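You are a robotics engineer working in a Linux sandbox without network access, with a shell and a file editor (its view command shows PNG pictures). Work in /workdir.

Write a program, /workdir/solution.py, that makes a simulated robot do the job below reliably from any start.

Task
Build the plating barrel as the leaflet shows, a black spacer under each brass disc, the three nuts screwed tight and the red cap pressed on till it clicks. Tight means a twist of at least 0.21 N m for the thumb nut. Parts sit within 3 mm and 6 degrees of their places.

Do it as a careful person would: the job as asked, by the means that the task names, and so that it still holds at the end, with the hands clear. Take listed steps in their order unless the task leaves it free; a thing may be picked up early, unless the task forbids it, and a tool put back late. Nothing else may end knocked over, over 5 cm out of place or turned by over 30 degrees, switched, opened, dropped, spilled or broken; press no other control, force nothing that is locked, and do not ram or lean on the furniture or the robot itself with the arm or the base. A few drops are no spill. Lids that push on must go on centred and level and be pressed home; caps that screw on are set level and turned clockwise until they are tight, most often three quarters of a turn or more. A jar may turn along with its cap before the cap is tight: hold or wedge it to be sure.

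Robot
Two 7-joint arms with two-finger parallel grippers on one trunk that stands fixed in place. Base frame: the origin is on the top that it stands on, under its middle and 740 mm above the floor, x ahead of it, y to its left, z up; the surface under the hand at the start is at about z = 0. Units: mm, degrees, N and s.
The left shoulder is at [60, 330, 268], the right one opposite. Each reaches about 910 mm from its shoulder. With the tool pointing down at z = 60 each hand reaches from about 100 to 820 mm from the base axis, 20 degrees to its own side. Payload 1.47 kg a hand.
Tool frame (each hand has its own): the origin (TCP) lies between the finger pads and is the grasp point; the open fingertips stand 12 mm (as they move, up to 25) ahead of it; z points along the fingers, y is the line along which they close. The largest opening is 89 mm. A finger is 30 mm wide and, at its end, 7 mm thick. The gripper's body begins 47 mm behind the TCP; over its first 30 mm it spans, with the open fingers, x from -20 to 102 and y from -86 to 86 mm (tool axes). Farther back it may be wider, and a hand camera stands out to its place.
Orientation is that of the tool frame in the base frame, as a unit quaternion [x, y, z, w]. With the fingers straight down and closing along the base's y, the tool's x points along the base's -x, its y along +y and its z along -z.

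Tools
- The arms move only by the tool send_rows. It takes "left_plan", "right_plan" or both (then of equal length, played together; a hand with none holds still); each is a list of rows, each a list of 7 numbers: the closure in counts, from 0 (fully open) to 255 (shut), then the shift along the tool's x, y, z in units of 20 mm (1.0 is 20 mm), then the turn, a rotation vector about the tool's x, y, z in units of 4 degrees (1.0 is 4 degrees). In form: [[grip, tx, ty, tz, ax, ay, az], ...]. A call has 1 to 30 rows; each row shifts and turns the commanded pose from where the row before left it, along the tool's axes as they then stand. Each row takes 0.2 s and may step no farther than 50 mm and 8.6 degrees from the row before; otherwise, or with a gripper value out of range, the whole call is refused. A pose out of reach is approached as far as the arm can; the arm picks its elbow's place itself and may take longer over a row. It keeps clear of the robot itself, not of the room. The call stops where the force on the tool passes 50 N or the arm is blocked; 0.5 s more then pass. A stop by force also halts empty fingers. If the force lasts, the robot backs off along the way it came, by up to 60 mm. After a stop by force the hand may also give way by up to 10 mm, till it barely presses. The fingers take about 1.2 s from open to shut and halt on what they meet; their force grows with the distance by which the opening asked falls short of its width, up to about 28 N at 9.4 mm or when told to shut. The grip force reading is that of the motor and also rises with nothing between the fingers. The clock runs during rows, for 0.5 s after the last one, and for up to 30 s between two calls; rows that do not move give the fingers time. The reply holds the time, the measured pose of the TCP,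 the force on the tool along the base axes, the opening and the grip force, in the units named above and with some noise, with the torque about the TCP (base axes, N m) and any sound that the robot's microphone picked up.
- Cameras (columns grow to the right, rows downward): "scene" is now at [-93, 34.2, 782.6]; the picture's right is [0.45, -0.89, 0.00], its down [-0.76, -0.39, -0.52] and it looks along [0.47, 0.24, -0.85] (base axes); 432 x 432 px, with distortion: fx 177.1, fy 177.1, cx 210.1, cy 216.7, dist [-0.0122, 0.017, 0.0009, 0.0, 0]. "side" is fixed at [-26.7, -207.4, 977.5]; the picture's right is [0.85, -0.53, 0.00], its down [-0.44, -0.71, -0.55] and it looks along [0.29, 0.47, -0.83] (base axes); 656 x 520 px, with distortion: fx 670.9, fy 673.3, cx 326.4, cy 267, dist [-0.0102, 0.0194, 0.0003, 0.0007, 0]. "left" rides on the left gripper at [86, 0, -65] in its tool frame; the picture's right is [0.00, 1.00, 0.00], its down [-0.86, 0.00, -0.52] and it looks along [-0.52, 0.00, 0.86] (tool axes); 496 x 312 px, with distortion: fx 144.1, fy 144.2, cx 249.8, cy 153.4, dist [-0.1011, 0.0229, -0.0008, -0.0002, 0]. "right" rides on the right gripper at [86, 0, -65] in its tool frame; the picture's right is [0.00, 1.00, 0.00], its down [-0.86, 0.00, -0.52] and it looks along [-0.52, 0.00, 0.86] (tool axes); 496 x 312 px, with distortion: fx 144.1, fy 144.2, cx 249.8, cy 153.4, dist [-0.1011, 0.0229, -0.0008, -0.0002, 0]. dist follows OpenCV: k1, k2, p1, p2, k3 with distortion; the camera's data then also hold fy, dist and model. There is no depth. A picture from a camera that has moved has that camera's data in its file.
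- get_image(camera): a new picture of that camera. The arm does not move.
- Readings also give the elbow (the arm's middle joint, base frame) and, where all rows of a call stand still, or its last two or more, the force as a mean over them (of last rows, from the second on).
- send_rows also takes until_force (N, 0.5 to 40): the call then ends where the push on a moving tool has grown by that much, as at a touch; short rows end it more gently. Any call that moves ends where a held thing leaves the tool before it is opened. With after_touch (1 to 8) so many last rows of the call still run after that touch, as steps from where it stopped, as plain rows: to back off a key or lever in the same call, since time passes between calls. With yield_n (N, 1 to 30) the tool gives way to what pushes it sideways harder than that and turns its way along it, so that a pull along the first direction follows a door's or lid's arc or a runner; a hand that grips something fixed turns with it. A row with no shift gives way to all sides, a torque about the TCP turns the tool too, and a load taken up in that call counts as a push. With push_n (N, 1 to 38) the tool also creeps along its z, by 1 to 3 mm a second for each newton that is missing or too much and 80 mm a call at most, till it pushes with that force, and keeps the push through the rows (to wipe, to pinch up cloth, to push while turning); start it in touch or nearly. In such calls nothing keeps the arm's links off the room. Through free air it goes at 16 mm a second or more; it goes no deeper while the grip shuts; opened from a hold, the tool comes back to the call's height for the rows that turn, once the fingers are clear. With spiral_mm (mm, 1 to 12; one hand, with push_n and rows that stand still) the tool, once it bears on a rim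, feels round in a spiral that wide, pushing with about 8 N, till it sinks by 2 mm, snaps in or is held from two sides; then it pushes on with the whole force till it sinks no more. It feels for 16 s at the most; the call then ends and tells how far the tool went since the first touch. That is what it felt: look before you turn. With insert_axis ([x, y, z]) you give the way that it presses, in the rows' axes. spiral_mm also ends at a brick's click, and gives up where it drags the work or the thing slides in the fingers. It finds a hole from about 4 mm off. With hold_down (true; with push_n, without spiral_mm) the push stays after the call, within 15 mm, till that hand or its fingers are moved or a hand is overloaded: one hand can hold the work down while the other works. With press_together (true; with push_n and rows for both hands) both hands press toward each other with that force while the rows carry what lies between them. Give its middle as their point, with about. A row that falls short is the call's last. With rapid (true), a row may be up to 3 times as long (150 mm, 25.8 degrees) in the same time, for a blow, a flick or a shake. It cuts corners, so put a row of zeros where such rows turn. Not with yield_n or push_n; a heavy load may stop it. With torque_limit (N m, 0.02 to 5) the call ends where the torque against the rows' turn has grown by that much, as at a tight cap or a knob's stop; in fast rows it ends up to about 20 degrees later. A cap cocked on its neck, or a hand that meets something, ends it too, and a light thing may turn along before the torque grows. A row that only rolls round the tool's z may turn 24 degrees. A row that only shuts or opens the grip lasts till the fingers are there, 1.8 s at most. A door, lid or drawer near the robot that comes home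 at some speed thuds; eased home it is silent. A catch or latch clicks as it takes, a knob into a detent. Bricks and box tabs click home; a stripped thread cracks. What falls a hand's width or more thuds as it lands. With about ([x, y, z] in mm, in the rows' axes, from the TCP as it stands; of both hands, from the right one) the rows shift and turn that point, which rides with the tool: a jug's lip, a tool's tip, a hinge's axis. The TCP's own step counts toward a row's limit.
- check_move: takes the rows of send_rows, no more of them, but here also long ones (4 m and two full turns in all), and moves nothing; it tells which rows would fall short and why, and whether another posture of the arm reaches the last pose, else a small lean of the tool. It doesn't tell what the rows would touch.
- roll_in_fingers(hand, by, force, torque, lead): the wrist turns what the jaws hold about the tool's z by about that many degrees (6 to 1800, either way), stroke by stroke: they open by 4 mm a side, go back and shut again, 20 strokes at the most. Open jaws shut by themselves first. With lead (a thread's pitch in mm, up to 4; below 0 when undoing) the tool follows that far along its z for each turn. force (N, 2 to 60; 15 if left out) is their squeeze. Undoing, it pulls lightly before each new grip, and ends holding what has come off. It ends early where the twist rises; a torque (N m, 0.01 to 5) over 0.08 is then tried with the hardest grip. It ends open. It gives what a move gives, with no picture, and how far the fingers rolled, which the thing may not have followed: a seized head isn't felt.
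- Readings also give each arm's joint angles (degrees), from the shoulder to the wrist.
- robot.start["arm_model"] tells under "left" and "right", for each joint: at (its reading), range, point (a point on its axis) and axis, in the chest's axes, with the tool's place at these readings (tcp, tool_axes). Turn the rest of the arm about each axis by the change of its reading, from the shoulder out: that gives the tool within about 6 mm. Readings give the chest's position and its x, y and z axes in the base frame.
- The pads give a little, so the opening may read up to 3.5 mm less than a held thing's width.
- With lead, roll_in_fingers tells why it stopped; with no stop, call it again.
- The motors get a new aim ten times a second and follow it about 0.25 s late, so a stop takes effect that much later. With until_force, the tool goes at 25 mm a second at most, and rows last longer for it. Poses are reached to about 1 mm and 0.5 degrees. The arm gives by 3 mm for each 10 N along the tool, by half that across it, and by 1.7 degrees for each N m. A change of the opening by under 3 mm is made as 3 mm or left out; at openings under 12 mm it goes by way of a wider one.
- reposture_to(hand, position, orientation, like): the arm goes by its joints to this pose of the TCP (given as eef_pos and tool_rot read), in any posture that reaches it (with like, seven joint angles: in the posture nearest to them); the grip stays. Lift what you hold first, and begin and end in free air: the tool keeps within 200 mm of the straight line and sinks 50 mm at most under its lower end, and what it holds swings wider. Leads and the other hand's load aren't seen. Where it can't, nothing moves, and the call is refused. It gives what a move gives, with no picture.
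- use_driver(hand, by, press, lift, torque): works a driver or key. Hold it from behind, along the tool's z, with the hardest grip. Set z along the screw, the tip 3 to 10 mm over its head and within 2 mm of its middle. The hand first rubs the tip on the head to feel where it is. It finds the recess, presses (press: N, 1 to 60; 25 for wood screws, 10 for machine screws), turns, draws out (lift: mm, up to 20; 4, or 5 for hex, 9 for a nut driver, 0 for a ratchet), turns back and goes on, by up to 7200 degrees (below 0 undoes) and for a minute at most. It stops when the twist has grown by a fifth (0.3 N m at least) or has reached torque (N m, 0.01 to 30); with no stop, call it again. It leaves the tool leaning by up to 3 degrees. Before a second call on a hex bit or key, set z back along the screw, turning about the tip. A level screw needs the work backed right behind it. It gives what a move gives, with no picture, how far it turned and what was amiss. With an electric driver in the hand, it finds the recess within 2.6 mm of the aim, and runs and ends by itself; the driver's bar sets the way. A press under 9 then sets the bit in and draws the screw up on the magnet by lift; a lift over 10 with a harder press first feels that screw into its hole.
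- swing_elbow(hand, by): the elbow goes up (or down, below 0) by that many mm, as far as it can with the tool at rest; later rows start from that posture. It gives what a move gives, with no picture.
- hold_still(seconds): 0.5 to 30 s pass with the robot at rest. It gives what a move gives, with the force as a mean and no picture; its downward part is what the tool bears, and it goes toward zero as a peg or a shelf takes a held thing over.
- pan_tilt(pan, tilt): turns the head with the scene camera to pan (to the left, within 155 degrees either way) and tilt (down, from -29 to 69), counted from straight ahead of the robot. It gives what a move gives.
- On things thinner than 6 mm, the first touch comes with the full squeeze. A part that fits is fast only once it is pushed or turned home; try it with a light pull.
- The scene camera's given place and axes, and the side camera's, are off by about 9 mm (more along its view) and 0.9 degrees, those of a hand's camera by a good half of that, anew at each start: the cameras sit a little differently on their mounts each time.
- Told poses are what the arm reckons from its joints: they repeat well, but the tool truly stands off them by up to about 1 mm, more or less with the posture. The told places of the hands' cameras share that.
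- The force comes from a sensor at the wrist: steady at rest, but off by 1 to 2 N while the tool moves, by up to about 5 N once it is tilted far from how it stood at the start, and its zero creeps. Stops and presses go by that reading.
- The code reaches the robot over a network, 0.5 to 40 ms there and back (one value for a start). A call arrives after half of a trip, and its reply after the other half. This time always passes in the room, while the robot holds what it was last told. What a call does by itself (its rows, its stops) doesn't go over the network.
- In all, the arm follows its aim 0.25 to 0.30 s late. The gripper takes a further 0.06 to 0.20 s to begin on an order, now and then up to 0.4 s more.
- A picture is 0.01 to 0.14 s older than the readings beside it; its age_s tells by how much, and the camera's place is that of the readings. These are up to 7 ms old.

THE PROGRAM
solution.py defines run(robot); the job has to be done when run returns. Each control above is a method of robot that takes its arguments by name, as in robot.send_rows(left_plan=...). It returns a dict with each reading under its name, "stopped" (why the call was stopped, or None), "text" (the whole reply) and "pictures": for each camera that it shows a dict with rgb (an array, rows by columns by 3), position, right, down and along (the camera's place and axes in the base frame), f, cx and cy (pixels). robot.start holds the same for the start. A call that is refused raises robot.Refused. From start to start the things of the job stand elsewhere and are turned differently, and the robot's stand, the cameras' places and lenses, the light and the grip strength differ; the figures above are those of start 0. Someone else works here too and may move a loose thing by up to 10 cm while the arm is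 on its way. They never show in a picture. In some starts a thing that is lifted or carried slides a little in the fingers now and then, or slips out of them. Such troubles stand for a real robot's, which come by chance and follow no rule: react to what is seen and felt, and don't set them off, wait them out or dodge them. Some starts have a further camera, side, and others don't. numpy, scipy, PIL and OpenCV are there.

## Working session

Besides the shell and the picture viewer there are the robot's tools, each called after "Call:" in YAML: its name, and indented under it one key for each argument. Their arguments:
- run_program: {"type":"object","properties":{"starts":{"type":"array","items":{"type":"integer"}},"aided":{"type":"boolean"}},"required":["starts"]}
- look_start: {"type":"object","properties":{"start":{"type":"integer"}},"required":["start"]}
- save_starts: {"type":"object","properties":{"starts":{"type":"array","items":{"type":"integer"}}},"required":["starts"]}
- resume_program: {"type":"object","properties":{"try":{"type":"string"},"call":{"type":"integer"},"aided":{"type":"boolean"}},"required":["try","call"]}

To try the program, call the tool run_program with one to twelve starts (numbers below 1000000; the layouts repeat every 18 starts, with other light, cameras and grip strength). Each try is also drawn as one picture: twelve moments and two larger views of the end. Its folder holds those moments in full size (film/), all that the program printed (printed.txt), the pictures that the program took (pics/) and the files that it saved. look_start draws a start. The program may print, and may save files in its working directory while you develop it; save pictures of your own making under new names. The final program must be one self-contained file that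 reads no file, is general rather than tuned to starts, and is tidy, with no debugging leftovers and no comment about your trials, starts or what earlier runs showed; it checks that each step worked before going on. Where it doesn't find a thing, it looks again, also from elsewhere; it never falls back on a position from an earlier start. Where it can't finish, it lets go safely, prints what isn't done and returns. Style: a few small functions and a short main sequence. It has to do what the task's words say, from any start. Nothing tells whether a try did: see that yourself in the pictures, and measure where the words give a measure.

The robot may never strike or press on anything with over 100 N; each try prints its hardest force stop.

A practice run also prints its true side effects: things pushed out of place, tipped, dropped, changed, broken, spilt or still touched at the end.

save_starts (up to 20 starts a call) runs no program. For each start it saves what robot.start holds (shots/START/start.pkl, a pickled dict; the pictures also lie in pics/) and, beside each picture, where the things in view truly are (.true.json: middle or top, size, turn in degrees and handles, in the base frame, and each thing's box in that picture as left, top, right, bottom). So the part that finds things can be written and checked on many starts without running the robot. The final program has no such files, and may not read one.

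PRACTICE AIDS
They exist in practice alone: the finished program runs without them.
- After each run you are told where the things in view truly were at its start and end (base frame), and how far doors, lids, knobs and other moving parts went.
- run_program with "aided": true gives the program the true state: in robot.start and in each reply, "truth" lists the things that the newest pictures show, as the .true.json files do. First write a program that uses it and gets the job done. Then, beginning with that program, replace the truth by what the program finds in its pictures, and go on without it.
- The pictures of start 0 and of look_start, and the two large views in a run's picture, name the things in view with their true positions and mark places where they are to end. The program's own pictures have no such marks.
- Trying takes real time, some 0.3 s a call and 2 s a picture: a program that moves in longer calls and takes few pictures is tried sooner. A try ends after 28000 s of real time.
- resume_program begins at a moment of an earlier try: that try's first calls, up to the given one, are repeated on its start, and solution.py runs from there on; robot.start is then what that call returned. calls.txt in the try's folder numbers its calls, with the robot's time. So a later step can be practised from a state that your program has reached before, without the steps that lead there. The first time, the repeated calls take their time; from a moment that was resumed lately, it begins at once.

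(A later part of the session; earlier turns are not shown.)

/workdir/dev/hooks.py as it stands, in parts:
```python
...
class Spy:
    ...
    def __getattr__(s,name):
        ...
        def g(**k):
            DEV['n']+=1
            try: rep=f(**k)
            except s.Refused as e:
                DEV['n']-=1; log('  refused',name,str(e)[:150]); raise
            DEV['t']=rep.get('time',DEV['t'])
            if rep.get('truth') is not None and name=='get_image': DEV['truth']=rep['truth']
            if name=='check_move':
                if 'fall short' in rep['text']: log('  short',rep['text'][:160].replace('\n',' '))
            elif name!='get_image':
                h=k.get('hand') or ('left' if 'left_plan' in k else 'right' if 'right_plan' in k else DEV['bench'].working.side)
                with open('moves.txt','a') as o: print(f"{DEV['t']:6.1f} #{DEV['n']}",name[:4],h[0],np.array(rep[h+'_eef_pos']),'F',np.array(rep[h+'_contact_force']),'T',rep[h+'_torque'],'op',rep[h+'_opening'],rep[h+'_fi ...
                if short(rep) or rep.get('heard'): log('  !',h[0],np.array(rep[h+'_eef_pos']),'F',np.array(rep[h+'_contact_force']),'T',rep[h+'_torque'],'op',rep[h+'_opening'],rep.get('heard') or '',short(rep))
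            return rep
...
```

Call:
run_program:
  starts: [38,39,40,41,42,43,44,45,46,47,48,49]

```text
start 38: the program ran to its end; ended at 1050 s after 692 calls; force stops 0; side effects: none; picture: runs/045_start38/film.png
truly, at the start (base frame, mm): barrel gear wheel middle [308.0, 171.0, 65.0], turned -89.0 degrees; punched panel middle [230.0, 310.0, 53.0], turned -90.0 degrees; punched panel middle [264.0, 310.0, 53.0], turned -90.0 degrees; punched panel middle [298.0, 310.0, 53.0], turned -90.0 degrees; punched panel middle [332.0, 310.0, 53.0], turned -90.0 degrees; punched panel middle [366.0, 310.0, 53.0], turned -90.0 degrees; punched panel middle [400.0, 310.0, 53.0], turned -90.0 degrees; contact rod middle [387.0, -49.0, 74.0], turned -94.0 degrees; spacer middle [410.0, 58.0, 8.0], turned 163.0 degrees; contact disc middle [163.0, 238.0, 4.0], turned -114.0 degrees; spacer middle [192.0, 36.0, 8.0], turned 2.0 degrees; contact disc middle [146.0, 60.0, 4.0], turned 120.0 degrees; spacer middle [175.0, 159.0, 8.0], turned -74.0 degrees; contact disc middle [317.0, -156.0, 22.0], turned -94.0 degrees; end plate middle [328.0, 487.0, 12.0], turned 26.0 degrees; bearing bush middle [425.0, 112.0, 11.0], turned 95.0 degrees
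truly, at the end (base frame, mm): barrel gear wheel middle [306.0, 170.0, 65.0], turned -91.0 degrees; punched panel middle [254.0, 171.0, 61.0], turned -91.0 degrees; punched panel middle [281.0, 215.0, 61.0], turned 29.0 degrees; punched panel middle [280.0, 125.0, 61.0], turned -31.0 degrees; punched panel middle [332.0, 125.0, 61.0], turned 29.0 degrees; punched panel middle [359.0, 169.0, 61.0], turned -91.0 degrees; punched panel middle [333.0, 214.0, 61.0], turned -31.0 degrees; contact rod middle [306.0, 170.0, 82.0], turned -77.0 degrees; spacer middle [306.0, 170.0, 62.0], turned -156.0 degrees; contact disc middle [307.0, 170.0, 98.0], turned -70.0 degrees; spacer middle [307.0, 170.0, 38.0], turned -17.0 degrees; contact disc middle [306.0, 170.0, 50.0], turned 160.0 degrees; spacer middle [306.0, 170.0, 86.0], turned 27.0 degrees; contact disc middle [306.0, 170.0, 74.0], turned -67.0 degrees; end plate middle [307.0, 170.0, 119.0], turned -91.0 degrees; bearing bush middle [307.0, 170.0, 130.0], turned 136.0 degrees
The plating barrel is built.

start 39: the program ran to its end; ended at 1198 s after 788 calls; force stops 0; side effects: none; picture: runs/045_start39/film.png
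truly, at the start (base frame, mm): barrel gear wheel middle [278.0, 36.0, 65.0], turned -88.0 degrees; punched panel middle [190.0, 251.0, 53.0], turned -107.0 degrees; punched panel middle [222.0, 241.0, 53.0], turned -107.0 degrees; punched panel middle [255.0, 231.0, 53.0], turned -107.0 degrees; punched panel middle [287.0, 221.0, 53.0], turned -107.0 degrees; punched panel middle [320.0, 211.0, 53.0], turned -107.0 degrees; punched panel middle [352.0, 201.0, 53.0], turned -107.0 degrees; contact rod middle [380.0, -170.0, 74.0], turned -101.0 degrees; spacer middle [396.0, -33.0, 8.0], turned 174.0 degrees; contact disc middle [465.0, -294.0, 4.0], turned -76.0 degrees; spacer middle [163.0, 44.0, 8.0], turned 34.0 degrees; contact disc middle [147.0, -177.0, 4.0], turned 19.0 degrees; spacer middle [236.0, -256.0, 26.0], turned -101.0 degrees; contact disc middle [409.0, 31.0, 4.0], turned -171.0 degrees; end plate middle [317.0, 432.0, 12.0], turned -47.0 degrees; bearing bush middle [498.0, -182.0, 11.0], turned 174.0 degrees
truly, at the end (base frame, mm): barrel gear wheel middle [280.0, 37.0, 65.0], turned -89.0 degrees; punched panel middle [305.0, 82.0, 61.0], turned -29.0 degrees; punched panel middle [332.0, 38.0, 61.0], turned -89.0 degrees; punched panel middle [253.0, 81.0, 61.0], turned -149.0 degrees; punched panel middle [228.0, 35.0, 61.0], turned -89.0 degrees; punched panel middle [255.0, -9.0, 61.0], turned 151.0 degrees; punched panel middle [307.0, -8.0, 61.0], turned -149.0 degrees; contact rod middle [280.0, 37.0, 82.0], turned -103.0 degrees; spacer middle [280.0, 37.0, 38.0], turned -169.0 degrees; contact disc middle [279.0, 37.0, 50.0], turned -19.0 degrees; spacer middle [280.0, 37.0, 86.0], turned -70.0 degrees; contact disc middle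 [279.0, 37.0, 98.0], turned 20.0 degrees; spacer middle [280.0, 37.0, 62.0], turned -87.0 degrees; contact disc middle [280.0, 37.0, 74.0], turned -152.0 degrees; end plate middle [280.0, 36.0, 119.0], turned -89.0 degrees; bearing bush middle [280.0, 36.0, 130.0], turned -122.0 degrees
The plating barrel is built.

start 40: the program ran to its end; ended at 1256 s after 846 calls; force stops 0; side effects: none; picture: runs/045_start40/film.png
truly, at the start (base frame, mm): barrel gear wheel middle [290.0, 40.0, 65.0], turned -90.0 degrees; punched panel middle [172.0, 209.0, 53.0], turned -84.0 degrees; punched panel middle [206.0, 212.0, 53.0], turned -84.0 degrees; punched panel middle [240.0, 216.0, 53.0], turned -84.0 degrees; punched panel middle [274.0, 220.0, 53.0], turned -84.0 degrees; punched panel middle [308.0, 223.0, 53.0], turned -84.0 degrees; punched panel middle [341.0, 227.0, 53.0], turned -84.0 degrees; contact rod middle [374.0, -138.0, 74.0], turned -92.0 degrees; spacer middle [131.0, 39.0, 8.0], turned 73.0 degrees; contact disc middle [421.0, -45.0, 4.0], turned 73.0 degrees; spacer middle [184.0, -26.0, 8.0], turned 159.0 degrees; contact disc middle [459.0, -311.0, 4.0], turned -21.0 degrees; spacer middle [246.0, -246.0, 26.0], turned -92.0 degrees; contact disc middle [308.0, -248.0, 22.0], turned -92.0 degrees; end plate middle [273.0, 399.0, 12.0], turned 63.0 degrees; bearing bush middle [94.0, -33.0, 11.0], turned 124.0 degrees
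truly, at the end (base frame, mm): barrel gear wheel middle [290.0, 40.0, 65.0], turned -91.0 degrees; punched panel middle [317.0, 85.0, 61.0], turned -31.0 degrees; punched panel middle [342.0, 39.0, 61.0], turned 89.0 degrees; punched panel middle [316.0, -5.0, 61.0], turned -151.0 degrees; punched panel middle [265.0, 86.0, 61.0], turned 29.0 degrees; punched panel middle [238.0, 41.0, 61.0], turned -91.0 degrees; punched panel middle [263.0, -4.0, 61.0], turned -31.0 degrees; contact rod middle [290.0, 40.0, 82.0], turned -78.0 degrees; spacer middle [290.0, 40.0, 62.0], turned 143.0 degrees; contact disc middle [290.0, 40.0, 74.0], turned 100.0 degrees; spacer middle [290.0, 40.0, 86.0], turned -126.0 degrees; contact disc middle [290.0, 40.0, 50.0], turned 42.0 degrees; spacer middle [289.0, 40.0, 38.0], turned -113.0 degrees; contact disc middle [290.0, 40.0, 98.0], turned -62.0 degrees; end plate middle [291.0, 40.0, 119.0], turned 29.0 degrees; bearing bush middle [290.0, 40.0, 130.0], turned 79.0 degrees
Trouble: the spacer is not where it should be.
Trouble: the panel is not where it should be.
Trouble: the panel is not where it should be.
The plating barrel is built.

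start 41: the program ran to its end; ended at 1007 s after 660 calls; force stops 0; side effects: none; picture: runs/045_start41/film.png
truly, at the start (base frame, mm): barrel gear wheel middle [259.0, 144.0, 65.0], turned 44.0 degrees; punched panel middle [196.0, 330.0, 53.0], turned -90.0 degrees; punched panel middle [230.0, 330.0, 53.0], turned -90.0 degrees; punched panel middle [264.0, 330.0, 53.0], turned -90.0 degrees; punched panel middle [298.0, 330.0, 53.0], turned -90.0 degrees; punched panel middle [332.0, 330.0, 53.0], turned -90.0 degrees; punched panel middle [366.0, 330.0, 53.0], turned -90.0 degrees; contact rod middle [366.0, -42.0, 74.0], turned -88.0 degrees; spacer middle [437.0, -52.0, 8.0], turned 141.0 degrees; contact disc middle [406.0, 229.0, 4.0], turned 97.0 degrees; spacer middle [244.0, -104.0, 26.0], turned -88.0 degrees; contact disc middle [144.0, -7.0, 4.0], turned -28.0 degrees; spacer middle [247.0, -160.0, 26.0], turned -88.0 degrees; contact disc middle [309.0, -157.0, 22.0], turned -88.0 degrees; end plate middle [331.0, 494.0, 12.0], turned 36.0 degrees; bearing bush middle [417.0, 104.0, 11.0], turned 130.0 degrees
truly, at the end (base frame, mm): barrel gear wheel middle [259.0, 144.0, 65.0], turned 43.0 degrees; punched panel middle [274.0, 193.0, 61.0], turned -17.0 degrees; punched panel middle [310.0, 155.0, 61.0], turned 103.0 degrees; punched panel middle [224.0, 182.0, 61.0], turned -137.0 degrees; punched panel middle [209.0, 132.0, 61.0], turned -77.0 degrees; punched panel middle [244.0, 94.0, 61.0], turned 163.0 degrees; punched panel middle [295.0, 106.0, 61.0], turned 43.0 degrees; contact rod middle [259.0, 144.0, 82.0], turned -79.0 degrees; spacer middle [259.0, 144.0, 86.0], turned 94.0 degrees; contact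 disc middle [259.0, 143.0, 74.0], turned 64.0 degrees; spacer middle [259.0, 143.0, 62.0], turned -79.0 degrees; contact disc middle [259.0, 143.0, 50.0], turned 1.0 degrees; spacer middle [259.0, 143.0, 38.0], turned -59.0 degrees; contact disc middle [259.0, 143.0, 98.0], turned -60.0 degrees; end plate middle [259.0, 144.0, 119.0], turned 43.0 degrees; bearing bush middle [259.0, 143.0, 130.0], turned 154.0 degrees
The plating barrel is built.

start 42: the program ran to its end; ended at 1152 s after 744 calls; force stops 0; side effects: none; picture: runs/045_start42/film.png
truly, at the start (base frame, mm): barrel gear wheel middle [245.0, 95.0, 65.0], turned -93.0 degrees; punched panel middle [181.0, 251.0, 53.0], turned -86.0 degrees; punched panel middle [215.0, 253.0, 53.0], turned -86.0 degrees; punched panel middle [249.0, 256.0, 53.0], turned -86.0 degrees; punched panel middle [282.0, 258.0, 53.0], turned -86.0 degrees; punched panel middle [316.0, 261.0, 53.0], turned -86.0 degrees; punched panel middle [350.0, 264.0, 53.0], turned -86.0 degrees; contact rod middle [318.0, -89.0, 74.0], turned -91.0 degrees; spacer middle [104.0, -81.0, 8.0], turned 108.0 degrees; contact disc middle [423.0, -180.0, 4.0], turned -142.0 degrees; spacer middle [101.0, 145.0, 8.0], turned 155.0 degrees; contact disc middle [256.0, -145.0, 22.0], turned -91.0 degrees; spacer middle [97.0, -224.0, 8.0], turned -26.0 degrees; contact disc middle [383.0, 15.0, 4.0], turned 115.0 degrees; end plate middle [360.0, 472.0, 12.0], turned -62.0 degrees; bearing bush middle [391.0, -84.0, 11.0], turned -157.0 degrees
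truly, at the end (base frame, mm): barrel gear wheel middle [247.0, 92.0, 65.0], turned -96.0 degrees; punched panel middle [277.0, 134.0, 61.0], turned -35.0 degrees; punched panel middle [299.0, 87.0, 61.0], turned -96.0 degrees; punched panel middle [226.0, 139.0, 61.0], turned -155.0 degrees; punched panel middle [195.0, 96.0, 61.0], turned -95.0 degrees; punched panel middle [217.0, 49.0, 61.0], turned -36.0 degrees; punched panel middle [269.0, 44.0, 61.0], turned 24.0 degrees; contact rod middle [247.0, 92.0, 82.0], turned -83.0 degrees; spacer middle [247.0, 91.0, 38.0], turned 153.0 degrees; contact disc middle [247.0, 92.0, 98.0], turned -103.0 degrees; spacer middle [247.0, 92.0, 62.0], turned -180.0 degrees; contact disc middle [247.0, 92.0, 74.0], turned -62.0 degrees; spacer middle [247.0, 92.0, 86.0], turned -32.0 degrees; contact disc middle [247.0, 92.0, 50.0], turned 109.0 degrees; end plate middle [247.0, 91.0, 119.0], turned -95.0 degrees; bearing bush middle [247.0, 92.0, 130.0], turned -106.0 degrees
The plating barrel is built.

start 43: the program ran to its end; ended at 1080 s after 714 calls; force stops 0; side effects: none; picture: runs/045_start43/film.png
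truly, at the start (base frame, mm): barrel gear wheel middle [194.0, 47.0, 65.0], turned 119.0 degrees; punched panel middle [244.0, 208.0, 53.0], turned -87.0 degrees; punched panel middle [278.0, 209.0, 53.0], turned -87.0 degrees; punched panel middle [312.0, 211.0, 53.0], turned -87.0 degrees; punched panel middle [345.0, 213.0, 53.0], turned -87.0 degrees; punched panel middle [379.0, 215.0, 53.0], turned -87.0 degrees; punched panel middle [413.0, 217.0, 53.0], turned -87.0 degrees; contact rod middle [363.0, -121.0, 74.0], turned -93.0 degrees; spacer middle [425.0, -156.0, 8.0], turned 99.0 degrees; contact disc middle [414.0, -18.0, 4.0], turned -111.0 degrees; spacer middle [152.0, -127.0, 8.0], turned -9.0 degrees; contact disc middle [476.0, -247.0, 4.0], turned 152.0 degrees; spacer middle [426.0, -94.0, 8.0], turned -163.0 degrees; contact disc middle [461.0, -310.0, 4.0], turned -132.0 degrees; end plate middle [364.0, 376.0, 12.0], turned 57.0 degrees; bearing bush middle [150.0, -221.0, 11.0], turned -3.0 degrees
truly, at the end (base frame, mm): barrel gear wheel middle [198.0, 46.0, 65.0], turned 118.0 degrees; punched panel middle [200.0, 98.0, 61.0], turned 178.0 degrees; punched panel middle [154.0, 73.0, 61.0], turned -122.0 degrees; punched panel middle [152.0, 22.0, 61.0], turned -62.0 degrees; punched panel middle [196.0, -6.0, 61.0], turned 178.0 degrees; punched panel middle [243.0, 19.0, 61.0], turned -122.0 degrees; punched panel middle [244.0, 70.0, 61.0], turned -62.0 degrees; contact rod middle [198.0, 46.0, 82.0], turned -92.0 degrees; spacer middle [199.0, 46.0, 86.0], turned 173.0 degrees; contact disc middle [198.0, 46.0, 50.0], turned -125.0 degrees; spacer middle [198.0, 46.0, 38.0], turned -9.0 degrees; contact disc middle [198.0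, 47.0, 98.0], turned -120.0 degrees; spacer middle [198.0, 46.0, 62.0], turned 126.0 degrees; contact disc middle [198.0, 46.0, 74.0], turned -103.0 degrees; end plate middle [198.0, 46.0, 119.0], turned -2.0 degrees; bearing bush middle [199.0, 46.0, 130.0], turned -81.0 degrees
The plating barrel is built.

start 44: the program ran to its end; ended at 1248 s after 804 calls; force stops 0; side effects: none; picture: runs/045_start44/film.png
truly, at the start (base frame, mm): barrel gear wheel middle [280.0, 144.0, 65.0], turned 6.0 degrees; punched panel middle [231.0, 290.0, 53.0], turned -86.0 degrees; punched panel middle [265.0, 293.0, 53.0], turned -86.0 degrees; punched panel middle [299.0, 295.0, 53.0], turned -86.0 degrees; punched panel middle [333.0, 298.0, 53.0], turned -86.0 degrees; punched panel middle [367.0, 301.0, 53.0], turned -86.0 degrees; punched panel middle [401.0, 303.0, 53.0], turned -86.0 degrees; contact rod middle [297.0, -29.0, 74.0], turned -76.0 degrees; spacer middle [423.0, -45.0, 8.0], turned -100.0 degrees; contact disc middle [142.0, 157.0, 4.0], turned -130.0 degrees; spacer middle [439.0, -143.0, 8.0], turned 55.0 degrees; contact disc middle [250.0, -98.0, 22.0], turned -76.0 degrees; spacer middle [428.0, 47.0, 8.0], turned -172.0 degrees; contact disc middle [263.0, -153.0, 22.0], turned -76.0 degrees; end plate middle [508.0, 463.0, 12.0], turned -44.0 degrees; bearing bush middle [310.0, -84.0, 17.0], turned -76.0 degrees
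truly, at the end (base frame, mm): barrel gear wheel middle [278.0, 145.0, 65.0], turned 6.0 degrees; punched panel middle [231.0, 166.0, 61.0], turned -114.0 degrees; punched panel middle [274.0, 196.0, 61.0], turned 6.0 degrees; punched panel middle [236.0, 114.0, 61.0], turned -54.0 degrees; punched panel middle [284.0, 93.0, 61.0], turned 6.0 degrees; punched panel middle [325.0, 123.0, 61.0], turned -114.0 degrees; punched panel middle [321.0, 175.0, 61.0], turned -54.0 degrees; contact rod middle [278.0, 144.0, 82.0], turned -55.0 degrees; spacer middle [278.0, 144.0, 38.0], turned -96.0 degrees; contact disc middle [279.0, 144.0, 98.0], turned 146.0 degrees; spacer middle [279.0, 144.0, 86.0], turned 91.0 degrees; contact disc middle [279.0, 144.0, 74.0], turned -86.0 degrees; spacer middle [278.0, 144.0, 62.0], turned 174.0 degrees; contact disc middle [279.0, 144.0, 50.0], turned -41.0 degrees; end plate middle [278.0, 144.0, 119.0], turned -114.0 degrees; bearing bush middle [278.0, 144.0, 130.0], turned -84.0 degrees
Trouble: the disc is not where it should be.
Trouble: the disc is not where it should be.
The plating barrel is built.

start 45: the program ran to its end; ended at 1192 s after 807 calls; force stops 0; side effects: none; picture: runs/045_start45/film.png
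truly, at the start (base frame, mm): barrel gear wheel middle [241.0, 252.0, 65.0], turned 95.0 degrees; punched panel middle [180.0, 413.0, 53.0], turned -84.0 degrees; punched panel middle [213.0, 416.0, 53.0], turned -84.0 degrees; punched panel middle [247.0, 420.0, 53.0], turned -84.0 degrees; punched panel middle [281.0, 423.0, 53.0], turned -84.0 degrees; punched panel middle [315.0, 427.0, 53.0], turned -84.0 degrees; punched panel middle [349.0, 430.0, 53.0], turned -84.0 degrees; contact rod middle [352.0, 52.0, 74.0], turned -90.0 degrees; spacer middle [443.0, 82.0, 8.0], turned -35.0 degrees; contact disc middle [151.0, 94.0, 4.0], turned 55.0 degrees; spacer middle [137.0, 36.0, 8.0], turned 5.0 degrees; contact disc middle [432.0, 128.0, 4.0], turned 94.0 degrees; spacer middle [229.0, -61.0, 26.0], turned -90.0 degrees; contact disc middle [380.0, 219.0, 4.0], turned 82.0 degrees; end plate middle [310.0, 610.0, 12.0], turned -114.0 degrees; bearing bush middle [335.0, 127.0, 11.0], turned 99.0 degrees
truly, at the end (base frame, mm): barrel gear wheel middle [242.0, 253.0, 65.0], turned 96.0 degrees; punched panel middle [191.0, 247.0, 61.0], turned 95.0 degrees; punched panel middle [222.0, 205.0, 61.0], turned 156.0 degrees; punched panel middle [264.0, 300.0, 61.0], turned 156.0 degrees; punched panel middle [211.0, 295.0, 61.0], turned -144.0 degrees; punched panel middle [273.0, 211.0, 61.0], turned -144.0 degrees; punched panel middle [294.0, 258.0, 61.0], turned 95.0 degrees; contact rod middle [242.0, 253.0, 82.0], turned -69.0 degrees; spacer middle [242.0, 252.0, 86.0], turned 25.0 degrees; contact disc middle [243.0, 252.0, 74.0], turned 92.0 degrees; spacer middle [243.0, 253.0, 38.0], turned 52.0 degrees; contact disc middle [243.0, 252.0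, 98.0], turned 50.0 degrees; spacer middle [243.0, 252.0, 62.0], turned -58.0 degrees; contact disc middle [242.0, 252.0, 50.0], turned 78.0 degrees; end plate middle [242.0, 253.0, 119.0], turned -145.0 degrees; bearing bush middle [242.0, 252.0, 130.0], turned 146.0 degrees
Trouble: the disc is not where it should be.
The plating barrel is built.

start 46: the program ran to its end; ended at 362 s after 225 calls; force stops 0; side effects: none; picture: runs/045_start46/film.png
truly, at the start (base frame, mm): barrel gear wheel middle [308.0, 235.0, 65.0], turned -92.0 degrees; punched panel middle [176.0, 397.0, 53.0], turned -73.0 degrees; punched panel middle [208.0, 407.0, 53.0], turned -73.0 degrees; punched panel middle [241.0, 417.0, 53.0], turned -73.0 degrees; punched panel middle [273.0, 427.0, 53.0], turned -73.0 degrees; punched panel middle [306.0, 437.0, 53.0], turned -73.0 degrees; punched panel middle [338.0, 447.0, 53.0], turned -73.0 degrees; contact rod middle [367.0, 74.0, 74.0], turned -90.0 degrees; spacer middle [472.0, -37.0, 8.0], turned -173.0 degrees; contact disc middle [159.0, 245.0, 4.0], turned 26.0 degrees; spacer middle [142.0, 172.0, 8.0], turned -39.0 degrees; contact disc middle [174.0, 119.0, 4.0], turned -30.0 degrees; spacer middle [324.0, -187.0, 8.0], turned 122.0 degrees; contact disc middle [437.0, 59.0, 4.0], turned 94.0 degrees; end plate middle [416.0, 629.0, 12.0], turned -86.0 degrees; bearing bush middle [439.0, 153.0, 11.0], turned -72.0 degrees
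truly, at the end (base frame, mm): barrel gear wheel middle [308.0, 235.0, 65.0], turned -92.0 degrees; punched panel middle [176.0, 397.0, 53.0], turned -73.0 degrees; punched panel middle [208.0, 407.0, 53.0], turned -73.0 degrees; punched panel middle [241.0, 417.0, 53.0], turned -73.0 degrees; punched panel middle [273.0, 427.0, 53.0], turned -73.0 degrees; punched panel middle [306.0, 437.0, 53.0], turned -73.0 degrees; punched panel middle [338.0, 447.0, 53.0], turned -73.0 degrees; contact rod middle [308.0, 235.0, 82.0], turned -62.0 degrees; spacer middle [307.0, 235.0, 38.0], turned -143.0 degrees; contact disc middle [159.0, 245.0, 4.0], turned 26.0 degrees; spacer middle [142.0, 172.0, 8.0], turned -39.0 degrees; contact disc middle [286.0, 199.0, 20.0], turned -45.0 degrees; spacer middle [324.0, -187.0, 8.0], turned 122.0 degrees; contact disc middle [437.0, 59.0, 4.0], turned 94.0 degrees; end plate middle [416.0, 629.0, 12.0], turned -86.0 degrees; bearing bush middle [439.0, 153.0, 11.0], turned -72.0 degrees
Trouble: the spacer is not where it should be.
Trouble: the disc is not where it should be.
Stopped because the disc is nowhere to be seen. Not done: disc 1, spacer 2, disc 2, spacer 3, disc 3, panel 1, panel 2, panel 3, panel 4, panel 5, panel 6, end plate, nut 1, nut 2, nut 3, bush, cap, putting the barrel back.

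start 47: the program ran to its end; ended at 1260 s after 823 calls; force stops 0; side effects: none; picture: runs/045_start47/film.png
truly, at the start (base frame, mm): barrel gear wheel middle [223.0, 48.0, 65.0], turned 1.0 degrees; punched panel middle [266.0, 217.0, 53.0], turned -92.0 degrees; punched panel middle [300.0, 215.0, 53.0], turned -92.0 degrees; punched panel middle [334.0, 214.0, 53.0], turned -92.0 degrees; punched panel middle [368.0, 212.0, 53.0], turned -92.0 degrees; punched panel middle [402.0, 211.0, 53.0], turned -92.0 degrees; punched panel middle [436.0, 210.0, 53.0], turned -92.0 degrees; contact rod middle [367.0, -126.0, 74.0], turned -90.0 degrees; spacer middle [432.0, -63.0, 8.0], turned 135.0 degrees; contact disc middle [475.0, -230.0, 4.0], turned -145.0 degrees; spacer middle [352.0, -389.0, 8.0], turned -149.0 degrees; contact disc middle [350.0, -52.0, 4.0], turned -165.0 degrees; spacer middle [149.0, -248.0, 8.0], turned -172.0 degrees; contact disc middle [305.0, -238.0, 22.0], turned -90.0 degrees; end plate middle [322.0, 412.0, 12.0], turned -78.0 degrees; bearing bush middle [429.0, 81.0, 11.0], turned -157.0 degrees
truly, at the end (base frame, mm): barrel gear wheel middle [222.0, 46.0, 65.0], turned 0.0 degrees; punched panel middle [223.0, 98.0, 61.0], turned -180.0 degrees; punched panel middle [178.0, 73.0, 61.0], turned -120.0 degrees; punched panel middle [177.0, 20.0, 61.0], turned -60.0 degrees; punched panel middle [223.0, -6.0, 61.0], turned 180.0 degrees; punched panel middle [267.0, 20.0, 61.0], turned -120.0 degrees; punched panel middle [268.0, 72.0, 61.0], turned -60.0 degrees; contact rod middle [223.0, 46.0, 82.0], turned -90.0 degrees; spacer middle [223.0, 46.0, 38.0], turned 128.0 degrees; contact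 disc middle [222.0, 46.0, 74.0], turned -86.0 degrees; spacer middle [223.0, 46.0, 62.0], turned -75.0 degrees; contact disc middle [223.0, 46.0, 98.0], turned 179.0 degrees; spacer middle [223.0, 46.0, 86.0], turned 144.0 degrees; contact disc middle [222.0, 46.0, 50.0], turned -42.0 degrees; end plate middle [223.0, 45.0, 119.0], turned -120.0 degrees; bearing bush middle [223.0, 46.0, 130.0], turned 175.0 degrees
Trouble: the disc is not where it should be.
The plating barrel is built.

start 48: the program ran to its end; ended at 1319 s after 876 calls; force stops 0; side effects: none; picture: runs/045_start48/film.png
truly, at the start (base frame, mm): barrel gear wheel middle [33.0, 153.0, 65.0], turned 94.0 degrees; punched panel middle [208.0, 257.0, 53.0], turned -55.0 degrees; punched panel middle [236.0, 277.0, 53.0], turned -55.0 degrees; punched panel middle [264.0, 296.0, 53.0], turned -55.0 degrees; punched panel middle [292.0, 315.0, 53.0], turned -55.0 degrees; punched panel middle [320.0, 335.0, 53.0], turned -55.0 degrees; punched panel middle [348.0, 354.0, 53.0], turned -55.0 degrees; contact rod middle [317.0, -26.0, 74.0], turned -90.0 degrees; spacer middle [270.0, 112.0, 8.0], turned 15.0 degrees; contact disc middle [369.0, 147.0, 4.0], turned -25.0 degrees; spacer middle [276.0, 67.0, 8.0], turned 115.0 degrees; contact disc middle [120.0, 8.0, 4.0], turned -173.0 degrees; spacer middle [242.0, 186.0, 8.0], turned 35.0 degrees; contact disc middle [391.0, 82.0, 4.0], turned -71.0 degrees; end plate middle [311.0, 514.0, 12.0], turned -11.0 degrees; bearing bush middle [543.0, -148.0, 11.0], turned -104.0 degrees
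truly, at the end (base frame, mm): barrel gear wheel middle [40.0, 153.0, 65.0], turned 91.0 degrees; punched panel middle [65.0, 199.0, 61.0], turned -29.0 degrees; punched panel middle [13.0, 198.0, 61.0], turned -149.0 degrees; punched panel middle [-12.0, 153.0, 61.0], turned 91.0 degrees; punched panel middle [15.0, 108.0, 61.0], turned 151.0 degrees; punched panel middle [67.0, 109.0, 61.0], turned 32.0 degrees; punched panel middle [92.0, 154.0, 61.0], turned -89.0 degrees; contact rod middle [40.0, 153.0, 82.0], turned -102.0 degrees; spacer middle [40.0, 153.0, 38.0], turned 25.0 degrees; contact disc middle [40.0, 153.0, 74.0], turned -15.0 degrees; spacer middle [40.0, 153.0, 62.0], turned 51.0 degrees; contact disc middle [40.0, 153.0, 98.0], turned 159.0 degrees; spacer middle [40.0, 153.0, 86.0], turned -8.0 degrees; contact disc middle [40.0, 154.0, 50.0], turned -107.0 degrees; end plate middle [40.0, 153.0, 119.0], turned 91.0 degrees; bearing bush middle [40.0, 153.0, 130.0], turned -122.0 degrees
Trouble: the disc is not where it should be.
Trouble: neither hand can get there.
The plating barrel is built.

start 49: the program ran to its end; ended at 1033 s after 701 calls; force stops 0; side effects: none; picture: runs/045_start49/film.png
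truly, at the start (base frame, mm): barrel gear wheel middle [211.0, -166.0, 65.0], turned 89.0 degrees; punched panel middle [136.0, 39.0, 53.0], turned -110.0 degrees; punched panel middle [168.0, 27.0, 53.0], turned -110.0 degrees; punched panel middle [200.0, 16.0, 53.0], turned -110.0 degrees; punched panel middle [232.0, 4.0, 53.0], turned -110.0 degrees; punched panel middle [264.0, -8.0, 53.0], turned -110.0 degrees; punched panel middle [296.0, -19.0, 53.0], turned -110.0 degrees; contact rod middle [360.0, -334.0, 74.0], turned -92.0 degrees; spacer middle [407.0, -62.0, 8.0], turned 72.0 degrees; contact disc middle [145.0, -489.0, 4.0], turned 87.0 degrees; spacer middle [361.0, -119.0, 8.0], turned 10.0 degrees; contact disc middle [433.0, -330.0, 4.0], turned -6.0 degrees; spacer middle [396.0, -176.0, 8.0], turned 130.0 degrees; contact disc middle [363.0, -243.0, 4.0], turned 14.0 degrees; end plate middle [465.0, 174.0, 12.0], turned -179.0 degrees; bearing bush middle [427.0, -113.0, 11.0], turned 113.0 degrees
truly, at the end (base frame, mm): barrel gear wheel middle [217.0, -165.0, 65.0], turned 88.0 degrees; punched panel middle [189.0, -209.0, 61.0], turned 148.0 degrees; punched panel middle [165.0, -163.0, 61.0], turned -92.0 degrees; punched panel middle [242.0, -211.0, 61.0], turned -152.0 degrees; punched panel middle [269.0, -167.0, 61.0], turned -92.0 degrees; punched panel middle [245.0, -121.0, 61.0], turned 148.0 degrees; punched panel middle [192.0, -119.0, 61.0], turned -151.0 degrees; contact rod middle [217.0, -165.0, 82.0], turned -50.0 degrees; spacer middle [217.0, -165.0, 86.0], turned 39.0 degrees; contact disc middle [217.0, -166.0, 98.0], turned -170.0 degrees; spacer middle [217.0, -165.0, 38.0], turned 31.0 degrees; contact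 disc middle [217.0, -165.0, 50.0], turned 24.0 degrees; spacer middle [217.0, -166.0, 62.0], turned 144.0 degrees; contact disc middle [217.0, -166.0, 74.0], turned 55.0 degrees; end plate middle [217.0, -165.0, 119.0], turned 88.0 degrees; bearing bush middle [217.0, -166.0, 130.0], turned 122.0 degrees
The plating barrel is built.
```

```bash
cd /workdir; for s in 40 44 45 46 47 48; do echo == $s; grep -B4 -A1 "TROUBLE" runs/045_start$s/log.txt | cut -c1-175; done
```

```text
== 40
 129.3 #78   shows rod pic24 0.52+0.73 dz 1.0 true None
 129.3 #78 STEP 2 thread spacer 30
 137.9 #82 hover spacer l [130  38   0] h=-75 lean=0 cost=0.1
 139.8 #84   locate spacer pic25 moved [0.9 1.4 0. ] score 0.91 support 0.91 
 146.7 #89 TROUBLE the spacer is not where it should be ['fetch', 'g', 'pick', '__init__']
 198.6 #121 hover spacer r [130 -58   0] h=150 lean=-35 cost=4.5
--
 447.7 #305 hover panel l [205 210   8] h=-84 lean=0 cost=4.5
 449.2 #307   locate rack pic61 moved [0.4 2.6 0. ] score 0.39 support 0.50 
 449.2 #307   scan pic61 shift 0.2 score 0.27
 454.8 #311   ! l [205.4 213.1 139.4] F [-0.3  0.1 -0.2] T [-0.01, -0.04, 0.0] op 0.0  LEFT
 456.1 #312 TROUBLE the panel is not where it should be ['g', 'pick', 'check', '__init__']
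 466.9 #324 SPOT pics62-67 [203.3 212.7  71. ] up [ 1  1 99] yaw 52 score 0.52 true None
 474.6 #327 hover panel l [239 216   7] h=-84 lean=0 cost=4.6
 481.7 #332   ! l [240.1 216.4 139.1] F [-0.3  0.1 -0.2] T [0.0, -0.03, 0.0] op 0.0  LEFT
 483.0 #333 TROUBLE the panel is not where it should be ['g', 'pick', 'check', '__init__']
 494.6 #345 SPOT pics68-73 [239.3 214.6  69.9] up [ 0  0 99] yaw -142 score 0.48 true None
== 44
 317.1 #206   ! l [144.  157.2  79.1] F [ 0.1 -0.1  0.2] T [0.01, 0.0, 0.0] op 50.8  left hand out of reach, approached as far as the arm can: row 1 (row 1: the arm would meet
 317.9 #207   ! l [144.  157.2  79.1] F [ 0.  -0.1  0.2] T [0.01, -0.02, 0.0] op 50.8  left hand out of reach, approached as far as the arm can: row 1 (row 1: the arm would me
 318.7 #208   ! l [144.  157.2  79.1] F [-0.1  0.   0.2] T [0.0, -0.02, 0.0] op 50.8  left hand out of reach, approached as far as the arm can: row 1 (row 1: the arm would mee
 319.5 #209   ! l [144.  157.2  79.1] F [0.  0.  0.2] T [0.01, -0.02, 0.0] op 50.8  left hand out of reach, approached as far as the arm can: row 1 (row 1: the arm would meet 
 320.7 #210 TROUBLE the disc is not where it should be ['fetch', 'g', 'pick', '__init__']
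 374.4 #244 hover disc l [144 158   0] h=15 lean=-35 cost=5.3
--
 402.8 #269   ! l [140.7 157.4  81.1] F [0.  0.1 0.2] T [-0.01, -0.02, 0.0] op 50.8  left hand out of reach, approached as far as the arm can: row 1 (row 1: the arm would meet
 403.6 #270   ! l [140.7 157.3  81.1] F [0.  0.2 0.3] T [-0.03, -0.02, 0.01] op 50.8  left hand out of reach, approached as far as the arm can: row 1 (row 1: the arm would mee
 404.4 #271   ! l [140.7 157.3  81.1] F [-0.1  0.1  0.1] T [-0.01, -0.03, 0.01] op 50.8  left hand out of reach, approached as far as the arm can: row 1 (row 1: the arm would 
 405.2 #272   ! l [140.7 157.3  81.1] F [-0.1  0.1  0.2] T [-0.01, -0.02, 0.01] op 50.8  left hand out of reach, approached as far as the arm can: row 1 (row 1: the arm would 
 406.6 #273 TROUBLE the disc is not where it should be ['fetch', 'g', 'pick', '__init__']
 460.1 #307 hover disc l [144 158   0] h=15 lean=-35 cost=5.3
== 45
 295.7 #197 STEP 7 thread disc 94
 300.8 #201 hover disc l [430 128   0] h=-45 lean=0 cost=0.3
 302.9 #203   locate disc pic40 moved [1.9 0.4 0. ] score 0.58 support 0.56 
 310.4 #208   ! l [431.5 129.  279.3] F [-0.6  0.6  0. ] T [-0.09, -0.08, 0.0] op 0.0  LEFT
 310.4 #208 TROUBLE the disc is not where it should be ['g', 'pick', 'check', '__init__']
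 354.4 #239 hover disc r [426 120   0] h=90 lean=-35 cost=3.2
== 46
 132.8 #76   shows rod pic24 0.59+0.80 dz -0.6 true None
 132.8 #76 STEP 2 thread spacer 30
 141.1 #80 hover spacer l [472 -36   0] h=-75 lean=0 cost=0.9
 143.9 #82   locate spacer pic25 moved [-0.3 -0.2  0. ] score 0.96 support 1.00 
 151.3 #87 TROUBLE the spacer is not where it should be ['fetch', 'g', 'pick', '__init__']
 206.6 #119 hover spacer r [522 -74   0] h=-15 lean=-35 cost=3.3
--
 278.2 #167   locate disc pic45 moved [-2.7 -2.3  0. ] score 0.60 support 0.71 
 285.7 #172   held disc 35.6
 287.4 #173   ! l [305.9 233.4 289.9] F [-0.4  0.  -0.5] T [-0.01, -0.06, 0.0] op 0.0 thud LEFT
 287.4 #174 hover disc l [306 235  78] h=-17 lean=0 cost=0.1
 287.4 #174 TROUBLE the disc is not where it should be ['thread', 'fetch', 'check', '__init__']
 330.6 #204 hover disc r [380  86  18] h=90 lean=-35 cost=3.2
== 47
 167.0 #101   shows spacer pic27 0.53+0.87 dz 1.3 true None
 167.0 #101 STEP 3 thread disc 46
 175.5 #105 hover disc l [350 -50   0] h=-75 lean=0 cost=0.4
 177.5 #107   locate disc pic28 moved [ 0.4 -1.   0. ] score 0.71 support 0.69 
 184.9 #112 TROUBLE the disc is not where it should be ['fetch', 'g', 'pick', '__init__']
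 232.7 #144 hover disc r [316  -6   0] h=150 lean=-35 cost=8.2
 235.4 #147 TROUBLE neither hand can get there ['close_views', 'approach', 'g', 'hover']
 242.6 #151 hover disc r [316  -6   0] h=-30 lean=20 cost=6.4
== 48
 173.4 #104 STEP 3 thread disc 46
 181.7 #108 hover disc l [368 146   0] h=-30 lean=0 cost=0.8
 183.7 #110   locate disc pic28 moved [-0.8  1.1  0. ] score 0.65 support 0.46 
 189.5 #114   ! l [366.7 145.8  56.4] F [0.  0.  0.4] T [0.0, 0.0, 0.0] op 3.2  LEFT
 191.3 #115 TROUBLE the disc is not where it should be ['g', 'pick', 'check', '__init__']
 234.0 #145 hover disc r [368 146   0] h=105 lean=-35 cost=3.3
--
 978.1 #651   locate wheel pic82 moved [ 0.2 -0.3 -0.9] score 0.35 support 0.45 
 997.5 #663 FOUND wheel [ 64. 154.   0.  32.] true None
 997.5 #663   sweep [17. 15.]
 997.5 #663   sweep [17. 15.]
 997.5 #663 TROUBLE neither hand can get there ['pick', 'approach', 'g', 'hover']
 997.5 #663   sweep [17. 15.]
```

```bash
cd /workdir && for d in runs/0[2-4]*; do f=$d/moves.txt; [ -f $f ] || continue; grep -q DROPPED $d/log.txt && continue; grep -H "LEFT" $f | awk '$0 ~ /op [0-3]\./' | sed -e 's/runs\///' -e 's/moves.txt//' -e 's/F \[.*op/op/' | cut -c1-130; done; echo; ls runs | cut -c1-3 | uniq -c | tail -25 | tr '\n' ' '
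```

```text
030_start13/: 714.6 #63 send r [ 159.1 -134.9  260.2] op 0.0   LEFT
039_start32/: 108.6 #59 send r [ 340.4 -348.4  168.3] op 0.0 21.8   LEFT
040_start25/: 324.2 #220 send r [ 460.6 -310.3  249.5] op 0.0 16.0   LEFT
040_start25/: 402.3 #278 send r [ 474.3 -246.8  290.5] op 0.0 20.7  thud LEFT
040_start26/: 426.3 #303 send l [296.7 297.6 270.3] op 0.0 22.0   LEFT
040_start33/: 107.2 #57 send l [367.3  41.7 289.5] op 0.0 21.0   LEFT
040_start36/: 394.2 #271 repo l [247.7 245.3 290. ] op 0.0 20.5   LEFT
041_start3/: 111.6 #57 send l [ 380.1 -168.6  291. ] op 0.0 19.6   LEFT
041_start7/: 216.9 #140 send l [344.4 214.9 139.1] op 0.0 20.5   LEFT
045_start40/: 454.8 #311 send l [205.4 213.1 139.4] op 0.0 22.3   LEFT
045_start40/: 481.7 #332 send l [240.1 216.4 139.1] op 0.0 22.8   LEFT
045_start45/: 310.4 #208 send l [431.5 129.  279.3] op 0.0 15.6   LEFT
045_start46/: 287.4 #173 repo l [305.9 233.4 289.9] op 0.0 20.4  thud LEFT
045_start48/: 189.5 #114 send l [366.7 145.8  56.4] op 3.2 1.3   LEFT

      9 021       8 022       3 023       4 024       1 025       1 026       1 027       1 028       1 029       1 030       2 031       1 032       2 033       2 034       2 035       2 036       2 037       2 038       4 039      12 040      12 041      12 042      12 043      12 044      12 045 
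```

```bash
cd /workdir && cat dev/build.py; python3 dev/build.py; head -20 solution.py; wc solution.py; awk '{ if (length($0)>130) c++ } END {print c" lines >130"}' solution.py; awk '{ if (length($0)>120) c++ } END {print c" lines >120"}' solution.py; grep -h "end cpu" runs/045_*/log.txt
```

```text
import glob,sys
src='\n\n'.join(open(f).read() for f in sorted(glob.glob('/workdir/src/*.py')))
if 'dev' in sys.argv: src+='\n\n'+open('/workdir/dev/hooks.py').read()
for f in sys.argv[1:]:
    if f.startswith('resume='):
        r=f[7:].split(':'); src+=f"\nRESUME=({r[0]!r},{r[1]},{r[2] if len(r)>2 else 99})\n"
        print([l for l in open(f'/workdir/runs/{r[0]}/log.txt') if f' STEP {r[1]} ' in l])
    if f.endswith('.py'): src+='\n\n'+open(f).read()
open('/workdir/solution.py','w').write(src)
from collections import namedtuple
from contextlib import suppress
from itertools import chain, islice, product

import cv2
import numpy as np
from scipy.optimize import least_squares
from scipy.spatial.transform import Rotation

UP = np.array([0.0, 0.0, 1.0])
TRAVEL = 290


class GiveUp(Exception):
    """The job cannot go on."""


class Trouble(Exception):
    """A step did not work out, but may be tried again."""

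 1553  9815 77071 solution.py
5 lines >130
44 lines >120
1049.9 #692 end cpu 81.010795094
1197.8 #788 end cpu 75.684988401
1256.2 #846 end cpu 104.758715375
1007.1 #660 end cpu 73.689636341
1151.7 #744 end cpu 79.163858285
1079.9 #714 end cpu 72.213634899
1248.4 #804 end cpu 90.960727859
1191.5 #805 end cpu 84.996429896
 361.9 #225 end cpu 65.753171843
1259.8 #823 end cpu 86.363274786
1318.8 #876 end cpu 93.457375859
1032.6 #700 end cpu 72.549626077
```

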